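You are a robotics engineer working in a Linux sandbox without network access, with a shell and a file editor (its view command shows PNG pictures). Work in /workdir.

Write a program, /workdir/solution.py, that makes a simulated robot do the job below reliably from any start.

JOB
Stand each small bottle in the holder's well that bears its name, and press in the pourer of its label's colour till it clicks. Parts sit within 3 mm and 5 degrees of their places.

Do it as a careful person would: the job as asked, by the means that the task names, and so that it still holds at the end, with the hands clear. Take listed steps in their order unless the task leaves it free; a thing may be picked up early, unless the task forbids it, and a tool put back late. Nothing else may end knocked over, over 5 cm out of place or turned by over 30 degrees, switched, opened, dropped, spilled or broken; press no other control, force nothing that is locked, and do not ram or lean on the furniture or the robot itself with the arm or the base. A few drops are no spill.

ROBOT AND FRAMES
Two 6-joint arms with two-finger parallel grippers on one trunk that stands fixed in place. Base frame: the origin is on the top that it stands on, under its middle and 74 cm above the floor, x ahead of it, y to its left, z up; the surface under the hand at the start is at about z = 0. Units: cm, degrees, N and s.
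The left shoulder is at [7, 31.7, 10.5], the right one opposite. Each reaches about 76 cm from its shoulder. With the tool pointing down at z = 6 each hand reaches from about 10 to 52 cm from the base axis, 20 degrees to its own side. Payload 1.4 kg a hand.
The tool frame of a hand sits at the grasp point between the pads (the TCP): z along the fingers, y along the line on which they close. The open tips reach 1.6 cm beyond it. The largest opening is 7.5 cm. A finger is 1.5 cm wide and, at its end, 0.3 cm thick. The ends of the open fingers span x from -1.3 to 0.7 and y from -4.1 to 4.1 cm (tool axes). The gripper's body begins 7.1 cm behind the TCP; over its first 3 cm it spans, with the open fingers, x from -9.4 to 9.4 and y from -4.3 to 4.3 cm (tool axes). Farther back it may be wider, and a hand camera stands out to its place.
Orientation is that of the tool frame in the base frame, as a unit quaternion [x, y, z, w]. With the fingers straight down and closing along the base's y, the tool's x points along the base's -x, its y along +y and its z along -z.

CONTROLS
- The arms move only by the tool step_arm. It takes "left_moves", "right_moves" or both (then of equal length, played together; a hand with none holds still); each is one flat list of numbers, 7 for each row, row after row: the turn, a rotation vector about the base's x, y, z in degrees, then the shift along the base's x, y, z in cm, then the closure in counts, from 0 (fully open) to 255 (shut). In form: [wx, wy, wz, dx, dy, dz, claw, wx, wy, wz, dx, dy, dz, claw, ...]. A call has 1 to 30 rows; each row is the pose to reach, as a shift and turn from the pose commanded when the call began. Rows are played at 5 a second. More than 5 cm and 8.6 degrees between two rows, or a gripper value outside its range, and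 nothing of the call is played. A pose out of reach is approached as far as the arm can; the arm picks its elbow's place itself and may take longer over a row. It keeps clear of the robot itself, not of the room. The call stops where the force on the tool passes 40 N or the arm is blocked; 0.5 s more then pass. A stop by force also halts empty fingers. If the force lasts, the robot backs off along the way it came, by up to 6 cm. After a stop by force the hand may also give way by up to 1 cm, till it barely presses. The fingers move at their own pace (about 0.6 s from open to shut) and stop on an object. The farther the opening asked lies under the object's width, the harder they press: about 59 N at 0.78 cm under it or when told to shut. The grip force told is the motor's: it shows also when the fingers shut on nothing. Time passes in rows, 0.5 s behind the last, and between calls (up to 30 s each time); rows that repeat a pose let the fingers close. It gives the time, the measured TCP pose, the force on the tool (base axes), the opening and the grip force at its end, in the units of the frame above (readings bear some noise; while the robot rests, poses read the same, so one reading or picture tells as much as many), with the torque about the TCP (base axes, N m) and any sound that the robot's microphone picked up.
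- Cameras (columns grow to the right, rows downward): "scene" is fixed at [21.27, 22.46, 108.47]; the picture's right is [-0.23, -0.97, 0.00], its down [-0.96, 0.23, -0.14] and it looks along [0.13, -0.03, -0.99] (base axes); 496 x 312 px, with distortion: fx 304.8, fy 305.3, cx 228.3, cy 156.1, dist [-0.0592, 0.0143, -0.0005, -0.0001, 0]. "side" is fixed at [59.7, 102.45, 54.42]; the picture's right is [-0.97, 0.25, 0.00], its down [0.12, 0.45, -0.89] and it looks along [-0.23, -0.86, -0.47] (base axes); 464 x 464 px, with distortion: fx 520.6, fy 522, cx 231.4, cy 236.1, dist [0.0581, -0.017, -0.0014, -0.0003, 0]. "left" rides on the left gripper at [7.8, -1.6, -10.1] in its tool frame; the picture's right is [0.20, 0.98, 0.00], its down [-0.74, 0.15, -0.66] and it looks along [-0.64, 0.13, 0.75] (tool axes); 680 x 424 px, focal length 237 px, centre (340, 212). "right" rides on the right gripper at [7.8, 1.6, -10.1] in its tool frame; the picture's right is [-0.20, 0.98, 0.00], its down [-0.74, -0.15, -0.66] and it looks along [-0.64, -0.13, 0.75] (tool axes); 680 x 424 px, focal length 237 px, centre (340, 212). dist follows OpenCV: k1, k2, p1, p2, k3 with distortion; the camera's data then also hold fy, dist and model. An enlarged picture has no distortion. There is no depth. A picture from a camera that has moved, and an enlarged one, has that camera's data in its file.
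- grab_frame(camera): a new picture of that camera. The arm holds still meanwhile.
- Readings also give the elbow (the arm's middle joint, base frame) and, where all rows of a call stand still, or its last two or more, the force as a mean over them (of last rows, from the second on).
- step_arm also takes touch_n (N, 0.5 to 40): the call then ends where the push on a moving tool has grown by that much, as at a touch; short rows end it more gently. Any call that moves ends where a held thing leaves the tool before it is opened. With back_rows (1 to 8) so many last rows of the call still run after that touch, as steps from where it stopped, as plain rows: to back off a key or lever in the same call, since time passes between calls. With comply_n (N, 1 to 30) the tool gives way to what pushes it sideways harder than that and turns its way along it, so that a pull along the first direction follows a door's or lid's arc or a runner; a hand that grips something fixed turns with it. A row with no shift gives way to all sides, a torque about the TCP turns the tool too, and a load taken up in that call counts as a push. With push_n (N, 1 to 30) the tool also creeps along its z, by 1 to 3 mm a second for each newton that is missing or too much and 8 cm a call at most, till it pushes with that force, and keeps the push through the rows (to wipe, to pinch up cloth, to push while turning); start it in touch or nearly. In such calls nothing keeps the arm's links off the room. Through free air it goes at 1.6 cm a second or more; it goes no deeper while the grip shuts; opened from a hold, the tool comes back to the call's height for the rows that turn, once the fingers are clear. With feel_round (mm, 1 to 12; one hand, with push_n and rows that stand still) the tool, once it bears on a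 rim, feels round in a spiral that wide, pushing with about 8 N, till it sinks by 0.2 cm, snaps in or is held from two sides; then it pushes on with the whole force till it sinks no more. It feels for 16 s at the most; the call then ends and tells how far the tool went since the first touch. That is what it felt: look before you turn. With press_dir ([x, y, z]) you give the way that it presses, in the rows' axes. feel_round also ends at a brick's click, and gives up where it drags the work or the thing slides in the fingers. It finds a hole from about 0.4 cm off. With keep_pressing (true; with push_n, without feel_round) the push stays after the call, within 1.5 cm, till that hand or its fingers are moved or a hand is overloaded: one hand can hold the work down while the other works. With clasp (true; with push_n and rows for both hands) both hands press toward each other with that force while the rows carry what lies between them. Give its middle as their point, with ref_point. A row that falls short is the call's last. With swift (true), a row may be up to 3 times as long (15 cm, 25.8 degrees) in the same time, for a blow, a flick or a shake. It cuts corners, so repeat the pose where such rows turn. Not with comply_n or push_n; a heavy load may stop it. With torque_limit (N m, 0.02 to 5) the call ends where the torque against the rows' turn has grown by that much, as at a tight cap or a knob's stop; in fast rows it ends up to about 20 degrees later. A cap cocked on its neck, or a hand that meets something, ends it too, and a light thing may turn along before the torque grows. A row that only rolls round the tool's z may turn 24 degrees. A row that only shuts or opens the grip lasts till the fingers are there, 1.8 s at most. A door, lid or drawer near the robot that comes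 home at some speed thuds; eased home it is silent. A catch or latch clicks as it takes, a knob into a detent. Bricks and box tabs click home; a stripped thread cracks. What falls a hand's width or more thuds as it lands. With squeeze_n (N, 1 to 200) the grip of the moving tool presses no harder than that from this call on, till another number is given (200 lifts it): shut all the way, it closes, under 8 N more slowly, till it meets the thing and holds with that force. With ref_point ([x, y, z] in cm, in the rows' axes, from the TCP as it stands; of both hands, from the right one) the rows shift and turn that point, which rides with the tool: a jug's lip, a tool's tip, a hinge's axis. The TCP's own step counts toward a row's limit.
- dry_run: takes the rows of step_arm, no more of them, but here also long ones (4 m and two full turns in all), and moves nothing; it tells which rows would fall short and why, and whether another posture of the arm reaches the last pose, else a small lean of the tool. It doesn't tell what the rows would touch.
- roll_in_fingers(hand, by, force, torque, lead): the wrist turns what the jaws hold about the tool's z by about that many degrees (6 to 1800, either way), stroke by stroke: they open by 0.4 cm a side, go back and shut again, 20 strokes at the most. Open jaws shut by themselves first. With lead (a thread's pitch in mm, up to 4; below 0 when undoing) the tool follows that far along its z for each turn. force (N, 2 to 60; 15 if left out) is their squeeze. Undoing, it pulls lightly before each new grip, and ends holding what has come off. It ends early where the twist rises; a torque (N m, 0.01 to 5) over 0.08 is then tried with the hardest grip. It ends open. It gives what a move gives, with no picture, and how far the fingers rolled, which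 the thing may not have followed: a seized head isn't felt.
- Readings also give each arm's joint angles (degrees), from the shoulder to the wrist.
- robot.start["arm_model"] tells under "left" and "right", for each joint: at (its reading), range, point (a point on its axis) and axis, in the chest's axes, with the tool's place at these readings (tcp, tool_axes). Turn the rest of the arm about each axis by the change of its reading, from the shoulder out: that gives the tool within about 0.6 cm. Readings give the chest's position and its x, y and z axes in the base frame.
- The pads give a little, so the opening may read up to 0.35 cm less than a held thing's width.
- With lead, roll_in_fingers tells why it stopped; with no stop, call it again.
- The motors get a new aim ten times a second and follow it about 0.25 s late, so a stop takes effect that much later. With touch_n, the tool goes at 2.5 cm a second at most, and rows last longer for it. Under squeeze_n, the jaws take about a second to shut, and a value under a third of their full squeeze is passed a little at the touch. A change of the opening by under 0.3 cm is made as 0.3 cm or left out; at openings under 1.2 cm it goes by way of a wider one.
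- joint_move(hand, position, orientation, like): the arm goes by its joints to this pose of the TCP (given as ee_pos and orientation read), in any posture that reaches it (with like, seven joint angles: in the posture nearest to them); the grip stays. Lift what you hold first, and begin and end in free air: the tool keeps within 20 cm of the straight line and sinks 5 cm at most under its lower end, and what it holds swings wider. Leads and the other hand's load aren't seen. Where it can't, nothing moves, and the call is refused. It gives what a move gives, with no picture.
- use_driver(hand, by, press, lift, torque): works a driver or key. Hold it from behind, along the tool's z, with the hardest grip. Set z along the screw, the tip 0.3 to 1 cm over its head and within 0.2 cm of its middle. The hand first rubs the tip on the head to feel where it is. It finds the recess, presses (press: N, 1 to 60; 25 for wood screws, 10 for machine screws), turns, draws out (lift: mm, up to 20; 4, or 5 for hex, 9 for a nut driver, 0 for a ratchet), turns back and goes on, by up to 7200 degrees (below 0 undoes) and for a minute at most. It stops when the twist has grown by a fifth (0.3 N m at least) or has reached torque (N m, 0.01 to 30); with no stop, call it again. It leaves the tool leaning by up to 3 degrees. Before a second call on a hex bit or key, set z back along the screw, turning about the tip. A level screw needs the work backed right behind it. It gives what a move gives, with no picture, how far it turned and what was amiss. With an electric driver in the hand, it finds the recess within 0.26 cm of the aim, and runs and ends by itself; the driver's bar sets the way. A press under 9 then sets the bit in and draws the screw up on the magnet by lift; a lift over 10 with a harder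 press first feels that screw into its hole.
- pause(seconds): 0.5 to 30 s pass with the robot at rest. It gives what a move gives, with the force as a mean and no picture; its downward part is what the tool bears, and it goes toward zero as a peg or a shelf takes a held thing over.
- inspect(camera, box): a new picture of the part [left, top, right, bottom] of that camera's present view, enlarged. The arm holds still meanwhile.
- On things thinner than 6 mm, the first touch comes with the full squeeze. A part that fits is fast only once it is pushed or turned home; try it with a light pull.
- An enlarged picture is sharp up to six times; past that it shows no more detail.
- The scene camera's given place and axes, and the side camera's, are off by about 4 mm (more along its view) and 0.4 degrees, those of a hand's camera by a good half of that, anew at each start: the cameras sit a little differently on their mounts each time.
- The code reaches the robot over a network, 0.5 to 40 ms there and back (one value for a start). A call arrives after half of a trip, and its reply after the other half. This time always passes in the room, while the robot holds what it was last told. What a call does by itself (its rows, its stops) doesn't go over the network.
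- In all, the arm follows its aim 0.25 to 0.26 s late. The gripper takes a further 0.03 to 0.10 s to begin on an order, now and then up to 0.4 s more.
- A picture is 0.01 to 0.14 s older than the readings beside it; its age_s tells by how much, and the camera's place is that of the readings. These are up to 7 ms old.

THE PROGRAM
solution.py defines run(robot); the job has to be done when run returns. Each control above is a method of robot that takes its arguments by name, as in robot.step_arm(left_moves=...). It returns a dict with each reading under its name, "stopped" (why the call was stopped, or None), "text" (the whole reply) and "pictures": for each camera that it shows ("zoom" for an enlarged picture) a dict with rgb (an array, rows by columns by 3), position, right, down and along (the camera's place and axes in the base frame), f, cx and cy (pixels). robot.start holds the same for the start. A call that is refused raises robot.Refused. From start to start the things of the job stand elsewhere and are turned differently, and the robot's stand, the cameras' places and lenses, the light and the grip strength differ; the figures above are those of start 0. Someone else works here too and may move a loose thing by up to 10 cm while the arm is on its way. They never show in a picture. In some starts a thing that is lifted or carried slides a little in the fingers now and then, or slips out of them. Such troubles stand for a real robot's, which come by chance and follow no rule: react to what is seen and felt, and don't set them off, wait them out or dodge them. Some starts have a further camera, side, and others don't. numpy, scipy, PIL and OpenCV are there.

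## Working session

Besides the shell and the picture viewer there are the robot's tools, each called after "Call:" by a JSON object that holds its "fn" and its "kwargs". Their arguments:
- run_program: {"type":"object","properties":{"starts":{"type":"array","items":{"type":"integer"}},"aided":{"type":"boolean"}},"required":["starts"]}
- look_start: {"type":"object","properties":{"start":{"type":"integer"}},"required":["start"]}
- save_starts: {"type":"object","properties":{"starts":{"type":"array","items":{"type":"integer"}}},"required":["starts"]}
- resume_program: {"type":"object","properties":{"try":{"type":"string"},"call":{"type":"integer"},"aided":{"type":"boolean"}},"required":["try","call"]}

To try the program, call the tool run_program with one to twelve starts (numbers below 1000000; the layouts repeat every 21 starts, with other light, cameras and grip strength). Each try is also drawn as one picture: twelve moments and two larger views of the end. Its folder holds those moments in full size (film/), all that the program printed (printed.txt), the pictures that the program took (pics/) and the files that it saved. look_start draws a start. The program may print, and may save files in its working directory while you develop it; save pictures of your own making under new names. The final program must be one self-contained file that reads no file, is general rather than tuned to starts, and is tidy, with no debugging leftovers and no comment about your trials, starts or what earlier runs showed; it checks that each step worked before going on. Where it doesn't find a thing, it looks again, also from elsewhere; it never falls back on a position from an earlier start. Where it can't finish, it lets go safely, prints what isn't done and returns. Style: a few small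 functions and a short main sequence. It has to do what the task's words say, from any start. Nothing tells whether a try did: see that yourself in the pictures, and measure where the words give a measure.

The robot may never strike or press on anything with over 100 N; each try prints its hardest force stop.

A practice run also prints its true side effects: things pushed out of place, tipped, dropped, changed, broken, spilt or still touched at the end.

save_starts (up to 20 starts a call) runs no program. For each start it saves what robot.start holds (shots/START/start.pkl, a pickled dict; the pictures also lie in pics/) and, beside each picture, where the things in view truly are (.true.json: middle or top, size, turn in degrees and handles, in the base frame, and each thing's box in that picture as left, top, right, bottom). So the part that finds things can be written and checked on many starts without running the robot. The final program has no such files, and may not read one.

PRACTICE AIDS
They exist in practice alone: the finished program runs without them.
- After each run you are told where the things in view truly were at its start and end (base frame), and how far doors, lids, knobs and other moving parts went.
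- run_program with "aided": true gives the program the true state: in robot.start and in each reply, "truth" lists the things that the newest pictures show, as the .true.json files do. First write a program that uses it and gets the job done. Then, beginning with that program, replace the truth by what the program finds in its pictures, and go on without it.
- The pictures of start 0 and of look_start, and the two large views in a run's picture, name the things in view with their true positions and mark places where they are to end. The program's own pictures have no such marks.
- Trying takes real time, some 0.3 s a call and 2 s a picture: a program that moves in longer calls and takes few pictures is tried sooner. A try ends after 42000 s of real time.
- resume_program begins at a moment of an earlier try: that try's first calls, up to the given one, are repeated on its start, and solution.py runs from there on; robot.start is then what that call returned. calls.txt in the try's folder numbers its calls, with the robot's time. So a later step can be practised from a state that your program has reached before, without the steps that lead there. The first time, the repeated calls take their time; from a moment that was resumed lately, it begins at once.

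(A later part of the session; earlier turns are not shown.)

```bash
cd /workdir; cat src/a_geometry.py src/b_things.py src/c_arm.py
```

```text
"""Stand four bottles in their named wells and press a pourer of the same colour into each.

Lengths are in cm and angles in degrees. A pose is a 4 x 4 matrix in the base frame.
"""
import itertools
from collections import Counter, namedtuple
from contextlib import suppress
from dataclasses import dataclass

import cv2
import numpy as np
from numpy.linalg import inv, norm
from scipy.optimize import least_squares
from scipy.sparse.csgraph import dijkstra
from scipy.spatial.transform import Rotation

COLOURS = ("blue", "orange", "green", "red")  # in the leaflet's order
WELLS = (-12.75, -4.25, 4.25, 12.75)
HOLDER_TOP, WELL_FLOOR, WELL_RADIUS = 3.4, 1.0, 2.8
BLOCK_TOP = 2.8
MOUTH = 11.8  # above the bottle's foot
CORK, COLLAR = 2.0, 2.75  # the cork's length and the collar's middle, from the cork's end
UP = np.array([0.0, 0.0, 1.0])
RANDOM = np.random.default_rng(0)


class Setback(Exception):
    """A step did not work out; it can be tried anew after another look."""


class NoWay(Setback):
    """A step cannot be begun as things stand; nothing has been touched."""


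# ---------------------------------------------------------------- geometry

def pose(place=(0, 0, 0), turn=(0, 0, 0)):
    """A pose from a place and a rotation vector or matrix."""
    T = np.eye(4)
    T[:3, 3] = place
    T[:3, :3] = turn if np.ndim(turn) == 2 else cv2.Rodrigues(np.radians(np.array(turn, float)))[0]
    return T


def apply(T, points):
    return np.asarray(points) @ np.swapaxes(T[..., :3, :3], -1, -2) + (T[:3, 3] if T.ndim == 2 else T[:, None, :3, 3])


def nudged(T, change):
    """T, shifted by change[:3] and turned about its own origin by change[3:]."""
    return pose(T[:3, 3] + change[:3], change[3:]) @ pose(turn=T[:3, :3])


def gap(A, B):
    """The change that takes pose A to pose B."""
    return np.r_[B[:3, 3] - A[:3, 3], Rotation.from_matrix(B[:3, :3] @ A[:3, :3].T).as_rotvec(degrees=True)]


def raised(T, height):
    return pose(height * UP) @ T


def aligned(T, goal):
    """The pose with goal's place and axis that is turned least from T."""
    return pose(goal[:3, 3], Rotation.align_vectors([goal[:3, 2]], [T[:3, 2]])[0].as_matrix() @ T[:3, :3])


def unit(v):
    return v / (norm(v, axis=-1, keepdims=True) + 1e-9)


def tilt(T):
    return np.degrees(np.arccos(np.clip(T[2, 2], -1, 1)))


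def ramp(x, low, high):
    return np.clip((x - low) / (high - low), 0, 1)


def ring(radius, z, x=0.0, corners=32):
    a = (np.arange(corners) + 0.5) * 2 * np.pi / corners
    return np.c_[x + radius * np.cos(a), radius * np.sin(a), np.full(corners, z)]


def cuboid(xs, ys, zs):
    return np.array(list(itertools.product(xs, ys, zs)), float)


# ---------------------------------------------------------------- things

@dataclass(eq=False)
class Thing:
    kind: str
    pose: np.ndarray
    colour: object = None  # for the holder, the colours of its four name labels
    votes: object = 0  # for a pourer, what speaks for each turn of its spout, in steps of 10 degrees

    def __str__(self):
        return f"{self.colour} {self.kind}"

    def middle(self):
        return apply(self.pose, MIDDLES.get(self.kind, 0) * UP)


SEAT = pose((MOUTH - CORK) * UP)  # of a pourer, in its bottle's frame
LYING = {"pourer": pose((-COLLAR, 0, 1.5), (0, 90, 0)), "bottle": pose((-4.7, 0, 2.72), (0, 90, 0))}
TABLE = Thing("level", pose())
CROWD = Thing("level", pose(MOUTH * UP))  # above it, nothing is in the way that has yet to be found


# A convex part of one shade. Its form is "solid", "hole" (the shade is round it), or one that is given by two
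# rings: "drum", or "band" if its ends are of another shade.
Patch = namedtuple("Patch", "corners shade form roughness", defaults=("solid", 0))


def outlines(thing):
    """The patches that a thing shows."""
    c = thing.colour
    if thing.kind == "bottle":
        return [Patch(np.r_[ring(2.73, 2.5), ring(2.73, 6.85)], c, "band"),
                Patch(np.r_[ring(1.28, 9.52), ring(1.28, 10.8)], c, "drum")]
    if thing.kind == "pourer":
        return [Patch(np.r_[ring(1.48, 2.04), ring(1.48, 3.46)], c, "drum", 0.05),
                Patch(np.r_[ring(0.58, 0.0), ring(0.615, 0.25), ring(0.615, CORK)], "dark")]
    if thing.kind == "block":
        return [Patch(cuboid((-10, 10), (-2.5, 2.5), (0, BLOCK_TOP)), "slate")]
    if thing.kind == "fingers":
        return [Patch(FINGER * [1, side, 1], "slate") for side in (-1, 1)]
    if thing.kind == "leaflet":
        return [Patch(np.array([[x, y, z] for x in (-21, 21) for y, z in ((0, 0.3), (15.1, 26.5))]), "paper")]
    patches = []
    for x, label, ends in zip(WELLS, c, ((-17.5, -8.5), (-8.5, 0), (0, 8.5), (8.5, 17.5))):
        patches += [Patch(cuboid((x - 3.6, x + 3.6), (-5.7, -3.6), [HOLDER_TOP]), label),
                    Patch(cuboid(ends, (-6, 4), [HOLDER_TOP]), "wood"),
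                    Patch(ring(WELL_RADIUS, HOLDER_TOP - 0.25, x), "wood", "hole")]
    return patches


def fallen(thing):
    return thing.kind == "bottle" and tilt(thing.pose) > 45


def moved(thing, change):
    """A thing's pose after a shift and a turn about its middle."""
    middle = pose(MIDDLES.get(thing.kind, 0) * UP)
    return nudged(thing.pose @ middle, change) @ inv(middle)


MIDDLES = {"pourer": COLLAR, "bottle": 6}
FINGER = np.array([(0.6, 3.76, 1.5), (0.6, 4, 1.45), (0.65, 4.41, -1), (-0.8, 3.76, 1.2), (-4.15, 3.76, -3.5)])
FINGER_SHADOWS = [np.array([(x, y, z) for z, back, thick in ends for x in (back, 0.75) for y in (-0.06, thick)])
                  for ends in (((1.65, -0.8, 0.35), (-1, -2.7, 0.75)), ((-1, -2.7, 0.75), (-6.4, -7, 2.6)))]
SPOUT = np.c_[[0, 0, 0.08, 0.22, 0.38, 0.55, 0.85, 1.12, 1.36], np.zeros(9), np.linspace(4.1, 7.7, 9)]
SPOUT_RADII = np.linspace(0.42, 0.26, 9)[:, None]
RESTS = (  # a pourer's collar height and tilt: on the table, in a well, on the block or holder, in a bottle
    (1.5, 90), (1.7, 118), (1.65, 66), (2.65, 68), (3.65, 0), (4.6, 90), (13.6, 0), (15, 0))
BALLS = {  # x, y, z, radius: stand-ins for a carried thing
    "bottle": np.array([[0, 0, 6.5, 2.9], [0, 0, 3, 2.9], [0, 0, 10.7, 1.5]]
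                       + [[*p, 0.8] for p in ring(2.0, 0.8, corners=8)]),
    "pourer": np.array([[0, 0, 0.7, 0.75], [0, 0, COLLAR, 1.5], [0, 0, 4.7, 0.6], [0.5, 0, 6.3, 0.6],
                        [1.3, 0, 7.6, 0.5]])}


def solid(local, middle, half):
    """Distance of points from a box (three half sizes) or an upright cylinder (radius, half height)."""
    d = np.abs(local - middle)
    if len(half) == 2:
        d = np.stack([np.hypot(d[..., 0], d[..., 1]), d[..., 2]], -1)
    d = d - half
    return norm(np.maximum(d, 0), axis=-1) + np.minimum(d.max(-1), 0)


def distance(thing, points):
    """Distance of points from a thing's surface."""
    p = apply(inv(thing.pose), points)
    if thing.kind == "bottle":
        return np.min([solid(p, (0, 0, 4.2), (2.75, 4.2)), solid(p, (0, 0, 8.6), (2.0, 0.4)),
                       solid(p, (0, 0, 10), (1.3, 1.8))], axis=0)
    if thing.kind == "pourer":
        return np.min([solid(p, (0, 0, 1), (0.77, 1)), solid(p, (0, 0, COLLAR), (1.5, 0.75))]
                      + [norm(p - point, axis=-1) - 0.45 for point in SPOUT[::2]], axis=0)
    if thing.kind == "block":
        return solid(p, (0, 0, 1.4), (10, 2.5, 1.4))
    if thing.kind == "leaflet":
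        return np.minimum(solid(apply(pose(turn=(30, 0, 0)), p), (0, 10, 15), (21.5, 10.3, 16)), 16 - p[..., 1])
    if thing.kind == "level":
        return p[..., 2]
    if thing.kind == "pole":
        return np.minimum(solid(p, (0, 0, 5), (4.8, 5)), solid(p, (-1.5, 0, 50), (3.5, 50)))
    if thing.kind == "arm":
        return solid(p, (18, 0, 25), (28, 7, 25))
    off_well = np.hypot(np.abs(np.abs(p[..., 0]) - 8.5) - 4.25, p[..., 1])
    hollow = np.minimum(WELL_RADIUS - off_well, p[..., 2] - WELL_FLOOR)
    return np.maximum(solid(p, (0, -1, 0), (17.5, 5, HOLDER_TOP)), hollow)


# ---------------------------------------------------------------- the arm

# Joints: swivel, shoulder, elbow, wrist pitch, wrist yaw, roll. At zero the forearm is level and the tool
# points down. For each: its axis and its place in the link before it.
JOINTS = ((2, (0, 0, 0)), (1, (2, 0, 0)), (1, (0, 0, 26.4)), (1, (24.5, 0, 6)), (0, (0, 0, -7.4)), (2, (0, 0, 0)))
TOOL = pose((-4.4, 0, -16.63), (0, 180, 0))
LOWEST, HIGHEST = np.array([-146, -70, -68, -160, -86, -116]), np.array([146, 110, 75, -4, 86, 116])
SWEEP = np.array([0.6, 0.6, 0.5, 0.35, 0.3, 0.2])  # cm that the hand goes for each degree of a joint
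SOFTNESS = 32.8 / np.array([80, 80, 80, 10, 10, 10])  # degrees of yield for each N cm of work per degree
PROBES = np.r_[np.zeros((1, 6)), np.eye(6)]  # each joint turned by a degree
FULL_OPENING = 7.5


def link_poses(base, q):
    """Poses of the six links and the tool, for one set of joint angles or many."""
    q, T, poses = np.radians(q), base, []
    for (axis, place), angle in zip(JOINTS, q.T):
        step = np.tile(pose(place), q.shape[:-1] + (1, 1))
        i, j = (axis + 1) % 3, (axis + 2) % 3
        step[..., i, i] = step[..., j, j] = np.cos(angle)
        step[..., j, i], step[..., i, j] = np.sin(angle), -np.sin(angle)
        T = T @ step
        poses.append(T)
    return poses + [T @ TOOL]


def joint_angles(base, tool):
    """Joint angles for one tool pose or many; nan where it is too far."""
    W = inv(base) @ tool @ inv(TOOL)
    x, y, z = W[..., :3, 3].T
    swivel = np.arctan2(y, x)
    c, s = np.cos(swivel)[..., None], np.sin(swivel)[..., None]
    ahead, across = c * W[..., 0, :3] + s * W[..., 1, :3], c * W[..., 1, :3] - s * W[..., 0, :3]
    pitch = np.arctan2(ahead[..., 2], W[..., 2, 2])
    r, h = np.hypot(x, y) - 2 + 7.4 * np.sin(pitch), z + 7.4 * np.cos(pitch)
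    upper, fore, span = 26.4, np.hypot(24.5, 6), np.hypot(r, h)
    with np.errstate(invalid="ignore"):
        shoulder = np.arctan2(r, h) - np.arccos((upper ** 2 + span ** 2 - fore ** 2) / (2 * upper * span))
        elbow = np.arccos((span ** 2 - upper ** 2 - fore ** 2) / (2 * upper * fore)) - np.arctan2(24.5, 6)
    return np.degrees(np.stack([swivel, shoulder, elbow, pitch - shoulder - elbow,
                                -np.arcsin(np.clip(across[..., 2], -1, 1)),
                                np.arctan2(across[..., 0], across[..., 1])], -1))


def slack(q):
    """Degrees that are left to the nearest end of a joint's range."""
    return np.nan_to_num(np.minimum(q - LOWEST, HIGHEST - q).min(-1), nan=-99)


def hand_balls(opening, lens):
    """Balls (x, y, z, radius) that fill the hand, with more to spare the farther they are from the tips."""
    balls = [(x, side * (opening / 2 + r), z, r) for side in (-1, 1) for z, r, xs in (
        (1.45, 0.15, (-0.55, 0.55)), (0.3, 0.28, (-1.7, -0.6, 0.45)), (-1.2, 0.48, (-3, -1.4, 0.25)),
        (-3, 0.72, (-4.4, -2.2, 0)), (-5, 1.0, (-6.2, -3.2, -0.3)), (-6.4, 1.15, (-8.3, -5.7, -3, -0.4))) for x in xs]
    balls += [(*p, 1.5) for p in cuboid((-8, -5.5, -3, -0.5), (-3, 0, 3), [-8.4])]
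    balls += [(-4.4, 0, z, 3.1) for z in (-11.5, -14.5, -17)]
    balls += [(x, lens[1, 3] * x / 8, -11.3, r) for x, r in ((1.5, 0.8), (4, 0.8), (6.5, 0.8), (8.8, 1.6))]
    balls = np.array(balls)
    balls[:, 3] += 0.08 * (1.45 - balls[:, 2])
    return balls


LINK_BALLS = [np.array([(0, 0, -7, 5.5), (1, 0, 0, 5.5)]), np.array([(0, 0, z, 4.2) for z in (6, 11, 16, 21, 26)]),
              np.array([(x, 0, 6, 4.2) for x in (3, 8, 13, 18, 24)]), np.array([(4, 0, -3, 4.0), (6.8, 0, -7.4, 5.0)])]


class Arm:
    """One arm, with what is known of its errors. Its joint angles are those that the motors read."""

    def __init__(self, robot, hand):
        self.robot, self.hand, self.side = robot, hand, 1 if hand == "right" else -1
        start = robot.start
        self.base = pose(np.array(start["chest position"]) + [*start["arm_model"][hand]["point"][0][:2], 0])
        self.errors = np.zeros(15)  # of the joints' zeros, of the base's place and of the hand's pose
        self.drift = np.eye(4)  # what the last look has shown beyond these
        self.lag = np.outer([-1, 1], [0.25, 0.8, 0.8, 0.6, 0.65, 0.7])  # aim less reading, falling and rising
        self.claw, self.load, self.burden = 0, None, 0.0
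        self.clicks = []  # where the hand was at each click
        self.read(start)
        self.aim = self.q.copy()
        self.lens = inv(self.tool()) @ View(start["pictures"][hand]).pose

    def read(self, reply):
        a = reply[self.hand + "_joint angles"]
        q = np.array([self.side * a[0], a[1], a[3] - 90, a[4] - 90, self.side * (90 - a[5]), -self.side * a[6]])
        places = link_poses(self.base, q + PROBES)[-1][:, :3, 3]
        self.q = q + (reply[self.hand + "_ee_pos"] - places[0]) @ np.linalg.pinv(places[1:] - places[0])
        self.opening = reply[self.hand + "_opening"]
        self.force = np.array(reply.get(self.hand + "_mean force", reply[self.hand + "_contact_force"]))
        self.reply = reply
        if any(sound in str(reply.get("heard")) for sound in ("snap", "click")):
            self.clicks.append(self.tool()[:3, 3])

    def tool(self, q=None):
        """Where the tool truly is, or would be at the joint angles q."""
        e = self.errors
        q = self.q if q is None else q
        return link_poses(pose(e[6:9]) @ self.base, q + e[:6])[-1] @ pose(e[9:12], e[12:]) @ self.drift

    def solve(self, tool):
        e = self.errors
        return joint_angles(pose(e[6:9]) @ self.base, tool @ inv(pose(e[9:12], e[12:]) @ self.drift)) - e[:6]

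    def rooms(self, qs, things, opening, load=None):
        """For each set of joint angles: the room in the joints' ranges, round the hand, and to each thing."""
        fit = slack(qs) > -3
        rooms = np.full((len(qs), len(things) + 2), -9.0)
        if fit.any():
            links = link_poses(pose(self.errors[6:9]) @ self.base, qs[fit] + self.errors[:6])
            tool, balls = self.tool(qs[fit]), hand_balls(opening, self.lens)
            if load:
                balls = np.r_[balls, np.c_[apply(load.pose, BALLS[load.kind][:, :3]), BALLS[load.kind][:, 3]]]
            groups = [*zip(links, LINK_BALLS), (tool, balls)]
            points = np.hstack([apply(T, group[:, :3]) for T, group in groups])
            radii = np.concatenate([group[:, 3] for _, group in groups])
            own, hand = slice(0, 7), slice(-len(balls), None)
            apart = norm(points[:, hand, None] - points[:, None, own], axis=-1) - radii[own]
            rooms[fit] = np.transpose([slack(qs[fit]) + 2, (apart.min(2) - radii[hand]).min(1)]
                                      + [(distance(thing, points[:, 4:]) - radii[4:]).min(1) for thing in things])
        return rooms

    def clearance(self, qs, things, opening):
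        return self.rooms(qs, things, opening).min(1)

    def give(self, q):
        """How far each joint yields to what bears down on the tool."""
        heights = link_poses(self.base, q + PROBES)[-1][:, 2, 3]
        return self.burden * (heights[0] - heights[1:]) * SOFTNESS

    def play(self, aims):
        """Send one row for each set of joint angles."""
        for first in range(0, len(aims), 30):
            batch = np.array(aims[first:first + 30])
            origin = link_poses(self.base, self.aim)[-1]
            rows = [[*g[3:], *g[:3], self.claw] for g in (gap(origin, T) for T in link_poses(self.base, batch)[-1])]
            try:
                self.read(self.robot.step_arm(**{self.hand + "_moves": np.ravel(rows).tolist()}))
            except self.robot.Refused as refusal:
                raise Setback(f"a move was refused: {refusal}") from None
            self.aim = batch[-1]
            if self.reply["stopped"]:
                self.aim = self.q.copy()
                raise Setback(f"the arm was stopped: {self.reply['stopped']}")
            if "out of reach" in self.reply["text"]:
                self.aim = self.q.copy()
                with suppress(self.robot.Refused):  # the rows that follow start from a pose that must be known
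                    self.read(self.robot.joint_move(hand=self.hand, position=self.reply[self.hand + "_ee_pos"],
                                                    orientation=self.reply[self.hand + "_orientation"]))
                raise Setback("a move fell short")

    def admits(self, tool):
        """Whether the robot's own guard lets the hand come this near its body, with a little to spare."""
        inward = (self.base - tool)[:3, 3] * [1, 1, 0]
        if norm(inward) > 26 and norm(tool[:2, 3]) > 22:
            return True
        change = gap(*link_poses(self.base, np.array([self.aim, self.solve(pose(0.6 * unit(inward)) @ tool)]))[-1])
        row = [*change[3:], *change[:3], self.claw]
        return "no clear posture" not in self.robot.dry_run(**{self.hand + "_moves": row})["text"]

    def follow(self, path, speed):
        """Go through the joint angles of a path at up to speed cm a row, leading each joint by its friction."""
        path = np.vstack([self.q, path])
        lead, aims = np.clip(self.aim - self.q + self.give(self.q), *self.lag), [self.aim]
        for before, q in zip(path, path[1:]):
            lead = np.where(q - before > 0.01, self.lag[1], np.where(q - before < -0.01, self.lag[0], lead))
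            aims += steps(aims[-1], q + lead - self.give(q))
        aims = np.clip(aims, LOWEST - 2, HIGHEST + 2)
        tools = link_poses(self.base, aims)[-1]
        lengths = [max(norm(g[:3]) / speed, norm(g[3:]) / (2 * speed), 1e-6) for g in map(gap, tools, tools[1:])]
        done = np.r_[0, np.cumsum(lengths)]
        pace = np.minimum(1, 0.4 * np.minimum(np.arange(1, done[-1] + 3), np.arange(1, done[-1] + 3)[::-1]))
        marks = np.cumsum(pace) * done[-1] / pace.sum()
        self.play(list(np.array([np.interp(marks, done, joint) for joint in aims.T]).T) + [aims[-1]])
        self.learn(path[-1] - path[max(len(path) - 4, 0)], 0.6)

    def learn(self, change, rate):
        """Note how far the joints that have just made a change trail their aims."""
        way = (change > 0).astype(int)
        trail = np.clip(self.aim - self.q + self.give(self.q), -2, 2)
        news = rate * (np.abs(change) > 0.05) * (trail - self.lag[way, range(6)])
        self.lag += np.where(way == [[0], [1]], news, -0.5 * news)

    def held(self, q=None):
        """The pose of the load, or of the tool if there is none."""
        return self.tool(q) @ self.load.pose if self.load else self.tool(q)

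    def settle(self, goal, within=0.1, tries=6, learning=0.6):
        """Bring the load or the tool to a pose close by. Each joint that moves adds scatter, so few are used."""
        choices = np.array(list(itertools.product((0, 1), repeat=6)))[:, None]
        for _ in range(tries):
            misses = np.array([gap(T, goal) for T in self.held(self.q + PROBES)]) * [1, 1, 0.6, 0.05, 0.05, 0.02]
            slopes = (misses[0] - misses[1:]).T * choices
            changes = np.linalg.pinv(slopes, 0.003) @ misses[0]
            left = misses[0] - (slopes @ changes[..., None])[..., 0]
            best = ((left ** 2).sum(1) + 0.025 * (slopes ** 2).sum((1, 2)) + 2e-4 * (changes ** 2).sum(1)).argmin()
            if norm(misses[0]) < within or not best:
                break
            change = changes[best]
            aim = self.q + change + np.where(change < 0, *self.lag) - self.give(self.q)
            aim = np.where(choices[best, 0], aim, self.aim)
            self.play(steps(self.aim, aim, 6) + [aim])
            self.learn(change, learning)

    def glide(self, tool, speed=1.5):
        """Move the tool along a straight line, as far as the arm reaches."""
        path = self.solve(line(self.tool(), tool))[1:]
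        within = np.logical_and.accumulate(slack(path) > -3)
        if within.any():
            self.follow(path[within], speed)

    def bear(self, q, force):
        """Stay at the joint angles q and press straight down with a force."""
        self.burden = -force
        aim = q + self.lag.mean(0) - self.give(q)
        self.play(steps(self.aim, aim) + [aim] * 2)

    def grip(self, opening):
        self.claw = round(255 * (1 - opening / FULL_OPENING))
        self.play([self.aim] * 5)


def steps(start, goal, least=1):
    """Joint angles up to 2 degrees apart that lead to goal."""
    return list(np.linspace(start, goal, int(np.abs(goal - start).max() / 2) + least + 1)[1:])


def line(A, B):
    """Poses about 1 cm apart from A to B."""
    change = gap(A, B)
    count = int(max(norm(change[:3]), norm(change[3:]) / 4)) + 2
    return np.array([nudged(A, share * change) for share in np.linspace(0, 1, count)])


def route(nodes, tolls, scale, joints_of, rooms_of):
    """The cheapest free path from the first node to the second, by way of the others, as joint angles."""
    rooms = rooms_of(joints_of(nodes))
    keep = (rooms.min(1) > 2) | (np.arange(len(nodes)) < 2)
    nodes, tolls, rooms = nodes[keep], tolls[keep], np.minimum(rooms[keep] - 0.3, 1.5)
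    lengths = norm((nodes[:, None] - nodes) * scale, axis=-1) + 3
    cost, paths = lengths * (1 + tolls[:, None] + tolls), {}
    while True:
        before = dijkstra(cost, indices=0, return_predecessors=True)[1]
        if before[1] < 0 or len(paths) > 2000:
            raise Setback("no free way was found")
        stops = [1]
        while stops[0]:
            stops.insert(0, before[stops[0]])
        legs = list(zip(stops, stops[1:]))
        for a, b in legs:
            if (a, b) not in paths:
                gone = np.linspace(0, lengths[a, b], int(lengths[a, b] / 1.5) + 2)[:, None]
                qs = paths[a, b] = joints_of(nodes[a] + gone / gone[-1] * (nodes[b] - nodes[a]))
                needed = np.minimum(1.5, np.minimum(rooms[a] + gone / 8, rooms[b] + gone[::-1] / 8))
                if (rooms_of(qs) < needed).any() or np.abs(np.diff(qs, axis=0)).max() > 30:
                    cost[a, b] = cost[b, a] = 0
                    cost[[a, b]] *= 1.1  # other ways by these two are likely to be barred as well
        if all(cost[leg] for leg in legs):
            return np.vstack([paths[leg][1:] for leg in legs])


def travel(arm, goal, things):
    """Go to the joint angles goal: with an empty hand rather over things, with a load low and more slowly."""
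    nodes = arm.q + np.clip(RANDOM.uniform(-0.3, 1.3, (500, 1)), 0, 1) * (goal - arm.q)
    nodes += RANDOM.normal([0, -32, -8, -36, 0, 0], [16, 24, 24, 32, 26, 26], (500, 6)) * RANDOM.random((500, 1))
    nodes = np.vstack([arm.q, goal, nodes])
    tolls = ramp(arm.tool(nodes)[:, 2, 3], *((8, 40) if arm.load else (16, 8)))
    path = route(nodes, tolls, SWEEP, lambda qs: qs, lambda qs: arm.rooms(qs, things, arm.opening, arm.load))
    arm.follow(path, 2.5 if arm.load else 3.5)
    arm.drift = np.eye(4)


def carry(arm, goal, things):
    """Take an upright bottle to the tool pose goal, without tipping it and as low as the way allows."""
    def polar(tool):
        foot = (tool @ arm.load.pose)[:3, 3]
        heading = heading_of(arm, foot)
        swing = (np.degrees(np.arctan2(-tool[0, 1], tool[1, 1])) - heading + 180) % 360 - 180
        return np.array([heading, norm((foot - arm.base[:3, 3])[:2]), foot[2], swing])

    def frame(node):
        return pose([*arm.base[:2, 3], 0], node[0] * UP) @ pose((node[1], 0, node[2]), node[3] * UP)

    ends = np.array([polar(arm.tool()), polar(goal)])
    held = inv(frame(ends[1])) @ goal
    nodes = ends[0] + RANDOM.random((600, 1)) * (ends[1] - ends[0]) + RANDOM.normal(0, [15, 11, 0, 15], (600, 4))
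    nodes[:, 2] = 3.5 + 16 * RANDOM.random(600) ** 2
    sagged = Thing("bottle", arm.load.pose @ pose(-1.5 * UP))  # leaves room for it to slide in the fingers
    arm.follow(route(np.vstack([ends, nodes]), np.zeros(602), [0.65, 1, 2, 0.3],
                     lambda nodes: arm.solve(np.array([frame(node) for node in nodes]) @ held),
                     lambda qs: arm.rooms(qs, things, arm.opening, sagged)), 2.5)
    arm.drift = np.eye(4)


def heading_of(arm, point):
    x, y = (point - arm.base[:3, 3])[:2]
    return np.degrees(np.arctan2(y, x))
```

```bash
cd /workdir; cat src/d_seeing.py src/e_looking.py
```

```text
# ---------------------------------------------------------------- seeing

HUES = {  # hue, its tolerance, and the saturations between which the shade comes in
    "blue": (221, 25, 0.2, 0.4), "green": (115, 38, 0.15, 0.35), "red": (358, 9, 0.35, 0.55),
    "orange": (23, 7, 0.42, 0.68), "wood": (37, 11, 0.15, 0.3)}
GRAZING = np.sin(np.radians(22))  # a face that is seen at less than this mirrors the room


def likeness(rgb, shade):
    """How well each pixel shows a shade, from 0 to 1."""
    (red, green, blue), (h, s, v) = cv2.split(rgb), cv2.split(cv2.cvtColor(rgb, cv2.COLOR_RGB2HSV))
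    if shade == "dark":
        return ramp(v, 0.55, 0.15) * ramp(s * v, 0.12, 0.05)
    if shade == "warm":
        return 2 * np.minimum(red, green) - blue
    if shade == "slate":
        return ramp((red - blue) / (red + blue + 0.15), 0.14, 0.02) * ramp(v, 0.65, 0.42) * ramp(s * v, 0.2, 0.12)
    if shade == "paper":
        return ramp(v, 0.4, 0.75) * ramp(s, 0.4, 0.25)
    hue, width, pale, full = HUES[shade]
    like = ramp(np.abs((h - hue + 180) % 360 - 180), width + 7, width) * ramp(s, pale, full) * ramp(v, 0.04, 0.1)
    return like * np.minimum(1.6 * v, 1 + v / 2) if shade == "wood" else like


class View:
    """A picture with its camera."""

    def __init__(self, picture):
        self.rgb = picture["rgb"]
        self.size = np.array(self.rgb.shape[1::-1])
        axes = np.array([picture["right"], picture["down"], picture["along"]]).T
        self.pose = pose(picture["position"], Rotation.from_matrix(axes).as_matrix())
        self.f = np.array([picture["f"], picture.get("fy", picture["f"])])
        self.centre = np.array([picture["cx"], picture["cy"]]) - 0.5
        self.bend = picture.get("dist", (0, 0))
        self.blurred, self.clear = {}, np.ones(self.rgb.shape[:2], np.uint8)

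    def pixels(self, local):
        """Pixels of points that are given in the camera's frame."""
        xy = local[..., :2] / np.maximum(local[..., 2:], 0.01)
        r2 = np.minimum((xy ** 2).sum(-1, keepdims=True), 2)
        return self.centre + self.f * xy * (1 + self.bend[0] * r2 + self.bend[1] * r2 ** 2)

    def project(self, points):
        return self.pixels(apply(inv(self.pose), points))

    def cover(self, corners):
        """Leave out what a convex part hides."""
        cv2.fillConvexPoly(self.clear, cv2.convexHull(np.int32(self.project(corners))), 0)

    def holds(self, uv, margin=0):
        within = np.clip(uv, margin, self.size - 1 - margin)
        return (within == uv).all(-1) & (self.clear[np.int32(within[..., 1]), np.int32(within[..., 0])] > 0)

    def sample(self, uv, blur):
        if blur not in self.blurred:
            self.blurred[blur] = np.uint16(256 * cv2.GaussianBlur(np.float32(self.rgb), (0, 0), blur))
        return cv2.remap(self.blurred[blur], uv.astype(np.float32), None, cv2.INTER_LINEAR,
                         borderMode=cv2.BORDER_REPLICATE) / np.float32(256 * 255)

    def tint(self, points, shade):
        uv = self.project(points)
        return likeness(self.sample(uv, 1.0), shade) * self.holds(uv)


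def borders(corners, uv, form):
    """The two ends of each piece of a patch's outline, and a pixel on its inner side."""
    if form in ("solid", "hole"):
        a = cv2.convexHull(uv.astype(np.float32), returnPoints=False).ravel()
        return a, np.roll(a, -1), (uv[a] + np.sign((form == "solid") - 0.5) * (uv.mean(0) - uv[a]))
    rings = np.arange(len(corners)).reshape(2, -1)
    middles, pieces = corners[rings].mean(1), []
    facets = (corners[rings[0]] + corners[np.roll(rings[0], -1)]) / 2
    front = ((facets - middles[0]) * facets).sum(1) < 0
    for end, other in ((0, 1), (1, 0)):
        if form == "drum" and unit(middles[other] - middles[end]) @ unit(middles[end]) > GRAZING:
            shown, inside = ~front, uv[rings[end]].mean(0) + 0 * uv[rings[end]]
        else:
            shown, inside = front, uv[rings[other]]
        pieces.append((rings[end, shown], np.roll(rings[end], -1)[shown], inside[shown]))
    sides = front != np.roll(front, 1)
    pieces.append((*rings[:, sides], uv.mean(0) + 0 * uv[rings[0, sides]]))
    return map(np.concatenate, zip(*pieces))


def find_edges(view, corners, reach, shade, form, roughness):
    """Seek a patch's edge within reach cm of its outline; corners are in the camera's frame.

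    Gives a function from the corners to the edge's misses, and a weight for each miss.
    """
    uv = view.pixels(corners)
    if corners[:, 2].min() < 1 or (uv.max(0) < 0).any() or (uv.min(0) > view.size).any():
        return None
    a, b, inside = borders(corners, uv, form)
    lengths = norm(uv[b] - uv[a], axis=1) + 1e-6
    marks = np.arange(2, lengths.sum(), max(4, lengths.sum() / 120))
    k = np.searchsorted(np.cumsum(lengths), marks)
    back = ((np.cumsum(lengths)[k] - marks) / lengths[k])[:, None]
    spots = uv[a[k]] * back + uv[b[k]] * (1 - back)
    k, back, spots = (values[view.holds(spots, 4)] for values in (k, back, spots))
    if not len(k):
        return None
    a, b = a[k], b[k]
    outward = unit(uv[b] - uv[a])[:, ::-1] * [1, -1]
    outward *= np.sign((outward * (uv[a] - inside[k])).sum(1, keepdims=True))
    span = reach * view.f[0] / corners[:, 2].mean()
    step = max(1, round(span / 10))
    half = max(2, int(span / step))
    across = spots[:, None] + step * np.arange(-half - 3, half + 4)[:, None] * outward[:, None]
    rgb, shown = view.sample(across, 0.7 * step), view.holds(across)
    like = likeness(rgb, shade)
    contrast = norm(rgb[:, 4:-2] - rgb[:, 2:-4], axis=2) / (norm(rgb[:, 3:-3], axis=2) + 0.15)
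    score = contrast * np.clip((like[:, :-6] + like[:, 1:-5] - like[:, 5:-1] - like[:, 6:]) / 2, 0, 1)
    score *= shown[:, 1:-5] & shown[:, 5:-1]
    best = np.clip((score * np.exp(-0.7 * np.linspace(-1, 1, 2 * half + 1) ** 2)).argmax(1), 1, 2 * half - 1)
    low, peak, high = (contrast[range(len(best)), best + i] for i in (-1, 0, 1))
    shift = best - half + np.clip((high - low) / np.maximum(4 * peak - 2 * low - 2 * high, 1e-6), -1, 1)
    found, scatter = (spots * outward).sum(1) + step * shift, max(0.6, span / 6, span * roughness / reach)

    def misses(moved):
        uv = view.pixels(moved)
        return (((uv[a] * back + uv[b] * (1 - back)) * outward).sum(1) - found) / scatter

    return misses, ramp(score[range(len(best)), best], 0.01, 0.05)


def fit_outlines(views, things, arrange, spread, reaches):
    """Fit unknowns x, expected within spread of zero, to the things' outlines in the views.

    arrange(x) gives the cameras' poses and the things' poses. Returns x, its covariance and, for each view
    and thing, the share of each patch's outline that was seen where it belongs.
    """
    spread = np.array(spread, float)
    patches = [outlines(thing) for thing in things]
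    keys = [(v, t, p) for v in range(len(views)) for t in range(len(things)) for p in range(len(patches[t]))]

    def corners(x, wanted):
        cameras, poses = arrange(x)
        seen_from = [[inv(C) @ T for T in poses] for C in cameras]
        return [apply(seen_from[v][t], patches[t][p].corners) for v, t, p in wanted]

    x, firmness = np.zeros(len(spread)), np.diag(spread ** -2)
    shares = [np.zeros((len(views), len(p))) for p in patches]
    for reach in reaches:
        edges = {(v, t, p): find_edges(views[v], c, reach, *patches[t][p][1:])
                 for (v, t, p), c in zip(keys, corners(x, keys))}
        edges = {key: edge for key, edge in edges.items() if edge}
        if not edges:
            return x, inv(firmness), shares
        tried = np.array([np.concatenate([misses(c) for (misses, _), c in zip(edges.values(), corners(x + d, edges))])
                          for d in np.r_[np.zeros((1, len(x))), 1e-3 * np.eye(len(x))]])
        miss, slope = tried[0], (tried[1:] - tried[0]).T / 1e-3
        trust, step = np.concatenate([weight for _, weight in edges.values()]), np.zeros(len(x))
        for width in (6, 4, 3, 2, 1.5, 1.5):
            weight = 0.25 * trust / (1 + ((miss + slope @ step) / width) ** 2) ** 2
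            firmness = slope.T @ (slope * weight[:, None]) + np.diag(spread ** -2)
            step = -np.linalg.solve(firmness, slope.T @ (weight * miss) + x / spread ** 2)
        x = x + step
    hits = np.split(trust * (np.abs(miss + slope @ step) < 2.5), np.cumsum([len(w) for _, w in edges.values()]))
    for (v, t, p), hit in zip(edges, hits):
        shares[t][v, p] = hit.sum() / max(len(hit), 12)
    return x, inv(firmness), shares


def narrowing(reach, last):
    return np.r_[reach, np.geomspace(reach, last, 6), last]


def locate(views, thing, spread, reach, last=0.15):
    """Fit one thing's pose, with the cameras where they are; gives the shares of its outlines seen."""
    x, _, shares = fit_outlines(views, [thing], lambda x: ([v.pose for v in views], [moved(thing, x)]),
                                spread, narrowing(reach, last))
    thing.pose = moved(thing, x)
    return shares[0]


GRID = np.stack(np.meshgrid(np.arange(-20, 100.0), np.arange(-90, 90.0), [0.0], indexing="ij"), -1)[:, :, 0]


def scan(views, probes, yaws):
    """The pose on the table at which probes (x, y, z, shade, weight) score best."""
    maps = {(z, shade): sum(view.tint(GRID + z * UP, shade) for view in views)
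            for z, shade in {probe[2:4] for probe in probes}}
    best = (-np.inf, None)
    for yaw in yaws:
        turn = pose(turn=yaw * UP)
        score = sum(weight * np.roll(maps[z, shade], -np.rint(apply(turn, (x, y, 0))[:2]).astype(int), (0, 1))
                    for x, y, z, shade, weight in probes)
        if score.max() > best[0]:
            best = (score.max(), pose(GRID.reshape(-1, 3)[score.argmax()]) @ turn)
    return best[1]


def match(views, corners, shade, poses, lid=None):
    """For each pose, how well the views show a patch's shade inside its outline, but for a lid, and not round it."""
    ways, score = ring(1, 0, corners=12)[:, :2], np.zeros(len(poses))
    for view in views:
        seen = inv(view.pose) @ poses
        middle = apply(seen, [corners.mean(0)])[:, 0]
        shown = np.flatnonzero(view.holds(view.pixels(middle)) & (middle[:, 2] > 5))
        if len(shown):
            uv = view.pixels(apply(seen[shown], corners))
            rim = np.take_along_axis(uv, (ways @ uv.transpose(0, 2, 1)).argmax(2)[..., None], 1)
            inner = np.hstack([rim + share * (uv.mean(1, keepdims=True) - rim) for share in (0.15, 0.35, 0.6)])
            outer = rim + ways * 0.5 * view.f[0] / middle[shown, 2, None, None]
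            bare = np.ones(inner.shape[:2])
            if lid is not None:
                bare = (inner @ ways.T > (view.pixels(apply(seen[shown], lid)) @ ways.T).max(1)[:, None]).any(2)
            inside = likeness(view.sample(inner, 0.7), shade) * view.holds(inner)
            inside = (inside * bare).sum(1) / np.maximum(bare.sum(1), 12)
            score[shown] += np.maximum(inside - likeness(view.sample(outer, 0.7), shade).mean(1), 0) ** 2
    return score


def spout_match(views, poses):
    """For each pose of a pourer, along how many cm of its spout the views show an edge on both sides."""
    score = 0
    for view in views:
        local = apply(inv(view.pose) @ poses, SPOUT)
        uv, scale = view.pixels(local), view.f[0] / np.maximum(local[..., 2:], 5)
        along, step, edges = np.gradient(uv, axis=1), max(1, round(0.12 * scale.mean())), []
        for across in (unit(along)[..., ::-1] * [side, -side] for side in (-1, 1)):
            inner, outer = (view.sample(uv + across * (SPOUT_RADII * scale + d), 0.7 * step) for d in (-step, step))
            edges.append(ramp(norm(inner - outer, axis=-1) / (norm(inner + outer, axis=-1) / 2 + 0.15), 0, 0.15))
        score += ((np.min(edges, 0) - 0.4) * view.holds(uv) * norm(along / scale, axis=-1)).sum(1)
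    return score


def shifted(T, shifts):
    poses = np.tile(T, (len(shifts), 1, 1))
    poses[:, :3, 3] += shifts
    return poses


def turn_spout(views, pourer):
    """Turn a pourer about its axis till its bent spout lies where these and earlier views show it."""
    poses = pourer.pose @ np.array([pose(turn=spin * UP) for spin in range(0, 360, 10)])
    votes = pourer.votes + spout_match(views, poses)
    best = np.where(apply(poses, SPOUT)[:, -1, 2] > 0.35, votes, -np.inf).argmax()
    pourer.pose, pourer.votes = poses[best], np.roll(votes, -best)


def likely_places(views, corners, shade, points, count, lid=None):
    """The few points, well apart, about which a patch is seen best."""
    if len(points):
        points = points[np.max([view.tint(points[None] + corners.mean(0), shade)[0] for view in views], 0) > 0.15]
    score = match(views, corners, shade, shifted(pose(), points), lid)
    while count and score.max(initial=0) > 0.05:
        best, count = points[score.argmax()], count - 1
        score[norm(points - best, axis=1) < 3] = 0
        near = best + cuboid(*[np.linspace(-0.75, 0.75, 7)] * 2, [0])
        yield near[match(views, corners, shade, shifted(pose(), near), lid).argmax()]


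def ball(radius):
    return radius * np.r_[ring(1, 0, corners=8), ring(0.7, 0.7, corners=8), ring(0.7, -0.7, corners=8)]


def room_at(points, others):
    return np.min([distance(other, points) for other in others], 0)


def best_leans(views, colour, poses, count, apart):
    """The few poses of a bottle that the views match best, with their axes so many degrees apart."""
    score = sum(match(views, patch.corners[::2], colour, poses) for patch in outlines(Thing("bottle", pose(), colour)))
    for _ in range(count):
        best = poses[score.argmax()]
        score[np.abs(poses[:, :3, 2] @ best[:3, 2]) > np.cos(np.radians(apart))] = 0
        yield best


def bottle_poses(views, colour, places, others):
    """Likely poses of a bottle that stands, lies, or is propped on another thing; each with a spread and a weight."""
    label = outlines(Thing("bottle", pose(), colour))[0].corners[::2]
    free, aloft = places[room_at(places + 3.3 * UP, others) > 1.9], np.vstack([places + z * UP for z in (4.5, 6, 7.5)])
    for place in likely_places(views, label, colour, free, 3, label[len(label) // 2:]):
        in_well = min(distance(other, place + UP * 2) for other in others if other.kind == "holder") < 2
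        yield pose(place + in_well * WELL_FLOOR * UP), (1, 1, 0.01, 0.01, 0.01, 0.01), 0.5
    for points, leans, spread, weight in (
            (free + LYING["bottle"][2, 3] * UP, [90], (1, 1, 0.3, 3, 3, 6), 0.4),
            (aloft[np.abs(room_at(aloft, others) - 3.5) < 1.5], range(0, 121, 15), (1, 1, 1, 6, 6, 6), 0.2)):
        for point in likely_places(views, ball(2.6), colour, points, 3):
            poses = np.array([pose(point, yaw * UP) @ pose(turn=(0, lean, 0)) @ pose(-height * UP)
                              for lean in leans for yaw in range(0, 360, 8) for height in (3, 4.7, 6.4)])
            for best in best_leans(views, colour, poses, 2, 32):
                yield best, spread, weight
                yield best @ pose(2 * label.mean(0), (180, 0, 0)), spread, weight


def fit_bottle(views, colour, start, spread):
    """A bottle, fitted to the views from the pose start on, and how well its label and neck band are seen."""
    bottle = Thing("bottle", start, colour)
    label, neck = locate(views, bottle, spread, 1 + spread[2] / 2, 0.3).T
    return bottle, label @ (label + neck)


def spot_bottle(views, colour, places, others):
    """The bottle of this colour that the views show best at one of the places, and how sure that is."""
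    found, solids = [(None, 0)], [TABLE] + [other for other in others if other.kind != "leaflet"]
    for start, spread, weight in bottle_poses(views, colour, places, others):
        bottle, sureness = fit_bottle(views, colour, start, spread)
        if room_at(apply(bottle.pose, np.outer((3, 6.5), UP)), solids).min() > 1.7:
            found.append((bottle, weight * sureness))
    return max(found, key=lambda pair: pair[1])


def spot_held(views, colour, tool, held):
    """The same for a bottle that may have slid and swung between the fingers from where it was held."""
    poses = tool @ np.array([pose(turn=(0, swing, 0)) @ held @ pose(-slide * UP)
                             for swing in range(-60, 61, 6) for slide in np.arange(-2, 6, 0.4)])
    return max((fit_bottle(views, colour, start, (0.3, 0.3, 0.3, 3, 3, 3))
                for start in best_leans(views, colour, poses, 3, 11)), key=lambda pair: pair[1])


def pourer_match(views, colour, poses):
    collar, cork = (patch.corners[::3] for patch in outlines(Thing("pourer", pose(), colour)))
    return match(views, collar, colour, poses) + match(views, cork, "dark", poses) + 0.1 * spout_match(views, poses)


def spot_pourer(views, colour, places, others):
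    """The same for a pourer, in any of the ways in which it can rest among the others."""
    found = [(None, 0)]
    collar = outlines(Thing("pourer", pose(), colour))[0].corners[::3]
    for height, lean in RESTS:
        points = places + height * UP
        room = room_at(points, others)
        points = points[(room > 0.3) & (room < (np.inf if height < 2 else 3))]
        for point in likely_places(views, ball(1.3), colour, points, 2):
            poses = np.array([pose(point, yaw * UP) @ pose(turn=(0, lean, 0)) @ pose(-COLLAR * UP, spin * UP)
                              for yaw in range(0, 360, 12 if lean else 360) for spin in range(0, 360, 60)])
            pourer = Thing("pourer", poses[pourer_match(views, colour, poses).argmax()], colour)
            shares = locate(views, pourer, (0.5, 0.5, 0.1, 1, 1, 6), 0.6, 0.2)
            turn_spout(views, pourer)
            filled = [match([view], collar, colour, pourer.pose[None])[0] for view in views]
            found.append((pourer, (shares[:, 0] ** 2 * (0.7 + 0.6 * shares[:, 1])) @ filled))
    return max(found, key=lambda pair: pair[1])


def spot_block(views, *_):
    """The same for the black block with its row of holes."""
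    probes = [(x, y, BLOCK_TOP, "slate", 1) for x in (-9, -5, 0, 5, 9) for y in (-2, 0, 2)]
    probes += [(x, y, BLOCK_TOP, "slate", -1) for x in (-9, -5, 0, 5, 9) for y in (-4, 4)]
    probes += [(x, y, BLOCK_TOP, "slate", -1) for x in (-11.5, 11.5) for y in (-1, 1)]
    block = Thing("block", scan(views, probes, range(0, 180, 4)))
    return block, (locate(views, block, (2, 2, 0.01, 0.01, 0.01, 8), 1.5, 0.3)[:, 0] ** 2).sum()


SPOTTERS = {"bottle": spot_bottle, "pourer": spot_pourer, "block": spot_block}


# ---------------------------------------------------------------- looking

def box_round(view, point, radius):
    """The box in a whole picture that holds a ball, moved in from the picture's borders."""
    local = apply(inv(view.pose), point)
    half = np.clip(radius * view.f[0] * norm(local) / local[2] ** 2 / view.size[1], 1 / 12, 0.49) * view.size
    middle = np.clip(view.pixels(local), half, view.size - half)
    return [int(b) for b in (*(middle - half), *(middle + half))]


def hand_views(arm, *balls):
    """The hand camera's whole picture, and an enlarged one of each ball (point, radius)."""
    views = [View(arm.robot.grab_frame(camera=arm.hand)["pictures"][arm.hand])]
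    views[0].pose = arm.tool() @ arm.lens
    for point, radius in balls:
        box = box_round(views[0], point, radius)
        views.append(View(arm.robot.inspect(camera=arm.hand, box=box)["pictures"]["zoom"]))
        views[-1].pose = views[0].pose
    return views


def look(arm, views, spreads, hand_spread, reach, last=0.1):
    """Correct the hand's pose, and those of things, by the hand camera's views.

    spreads tells for each thing how far it may be off (None: not at all); for the load, in the tool's axes.
    Gives the shares of each thing's outlines that were seen, and the covariance of the hand's pose.
    """
    things, tool = list(spreads), arm.tool()
    loose = [thing for thing in things if spreads[thing] is not None]

    def changed(x):
        changes = dict(zip(loose, x[6:].reshape(-1, 6)))
        return {thing: moved(thing, changes[thing]) if thing in changes else thing.pose for thing in things}

    def arrange(x):
        hand = nudged(tool, x[:6])
        return [hand @ arm.lens] * len(views), [hand @ T if t is arm.load else T for t, T in changed(x).items()]

    spread = np.concatenate([np.repeat(hand_spread, 3)] + [spreads[thing] for thing in loose])
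    x, covariance, shares = fit_outlines(views, things, arrange, spread, narrowing(reach, last))
    for thing, T in changed(x).items():
        thing.pose = T
    arm.drift = arm.drift @ inv(tool) @ nudged(tool, x[:6])
    for view in views:
        view.pose = arm.tool() @ arm.lens
    return dict(zip(things, shares)), covariance[:6, :6]


def leaning(place, heading, lean, roll=0, sideways=0):
    """A tool pose whose fingers point down, swung toward a heading by lean."""
    return (pose(place, heading * UP) @ pose(turn=(0, -lean, 0)) @ pose(turn=(sideways, 0, 0))
            @ pose(turn=roll * UP) @ pose(turn=(0, 180, 0)))


def lookout(arm, heading, reach=16, height=24, lean=24, roll=0, sideways=0):
    """Joint angles that hold the hand above everything on the table."""
    place = apply(pose([*arm.base[:2, 3], 0], heading * UP), (reach, 0, height))
    return arm.solve(leaning(place, heading, lean, roll, sideways))


def read_names(views, place):
    """The names on a holder, well by well. A name has the same colour there as on its bottle's label."""
    spots = apply(place, [cuboid(x + np.arange(-3, 4), np.arange(-6, -3, 0.5), [HOLDER_TOP]) for x in WELLS])
    tints = {colour: sum(view.tint(spots, colour) for view in views).mean(1) for colour in COLOURS}
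    return max(itertools.permutations(COLOURS), key=lambda order: np.trace([tints[colour] for colour in order]))


def find_holder(views):
    ribs = (-16.5, -8.5, 0, 8.5, 16.5)
    probes = [(x, y, HOLDER_TOP, "warm", 1) for x in ribs for y in (-2, 0.5, 3)]
    probes += [(x, y, HOLDER_TOP, "warm", -1.1) for x in ribs for y in (-8, 6)]
    probes += [(x, 0, HOLDER_TOP, "warm", -1) for x in WELLS]
    probes += [(x + dx, -4.65, HOLDER_TOP, colour, 0.3) for x in WELLS for colour in COLOURS for dx in (-3, 0, 3)]
    place = scan(views, probes, range(-180, 1, 3))
    return Thing("holder", place, read_names(views, place))


def find_leaflet(views, holder):
    heights = [(15.1 * share, 26.5 * share) for share in (0.06, 0.3, 0.6)]
    probes = [(x, y, z, "paper", 1) for x in (-19.5, -10, 0, 10, 19.5) for y, z in heights]
    probes += [(x, y, z, "paper", -1.5) for x in (-22.5, 22.5) for y, z in heights]
    probes += [(x, -1.5, 0, "paper", -2) for x in (-19.5, -10, 0, 10, 19.5)]
    facing = np.degrees(np.arctan2(holder.pose[1, 0], holder.pose[0, 0]))
    leaflet = Thing("leaflet", scan(views, probes, facing + np.arange(-45, 46, 3)))
    locate(views, leaflet, (2, 2, 0.3, 0.3, 0.3, 4), 2, 0.4)
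    return leaflet


def fit_errors(arm, views, sightings):
    """Fit the camera's place on the hand to the fingers in its views, and the arm's errors to its sightings."""
    lens = arm.lens
    x = fit_outlines(views, [Thing("fingers", pose())], lambda x: ([nudged(lens, x)] * len(views), [pose()]),
                     [0.25] * 6, narrowing(0.7, 0.12))[0]
    arm.lens, arm.drift = nudged(lens, x * [1, 1, 1, 0, 0, 0]), np.eye(4)
    spread = np.repeat([2.5, 2.5, 0.8, 0.12, 0.3], 3)

    def misses(x):
        arm.errors = x * spread
        return np.concatenate([x] + [firmness @ gap(arm.tool(q), view.pose @ inv(arm.lens))
                                     for q, view, firmness in sightings])

    arm.errors = least_squares(misses, np.zeros(15), loss="soft_l1", f_scale=3).x * spread


def calibrate(arm, holder, things):
    """Look at the holder from several postures, for its names and the arm's errors; gives the views that showed it."""
    middle = holder.pose[:3, 3]
    heading, reach = heading_of(arm, middle), norm((middle - arm.base[:3, 3])[:2])
    views, sightings, names = [], [], np.zeros(len(WELLS))
    for turn, nearer, lean, roll, sideways in ((0, 12, 24, 0, 0), (20, 4, 25, -80, 0), (15, 8, 30, -30, -30),
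                                               (0, 14, 50, 0, 0), (-15, 8, 30, 30, 30), (-20, 4, 25, 80, 0)):
        goal = lookout(arm, heading + turn, max(reach - nearer, 18), 22, lean, roll, sideways)
        if arm.clearance(goal[None], things, FULL_OPENING)[0] > 1.5:
            travel(arm, goal, things)
            views += hand_views(arm)
            look(arm, views[-1:], {holder: None}, (1.5, 4), 3, 0.5)
            holder.colour = read_names(views, holder.pose)
            shares, covariance = look(arm, views[-1:], {holder: None}, (1.5, 4), 0.6, 0.2)
            if shares[holder].sum() > 5:
                firmness = np.linalg.cholesky(inv(covariance + np.diag(np.repeat([0.05, 0.15], 3) ** 2))).T
                sightings.append((arm.q, views[-1], firmness))
                names = np.maximum(names, shares[holder][0, ::3])
            fit_errors(arm, views, sightings)
    if len(sightings) < 3 or (names > 0.4).sum() < 3:
        raise Setback("the hand camera does not show the holder with its names")
    return [view for _, view, _ in sightings]
```

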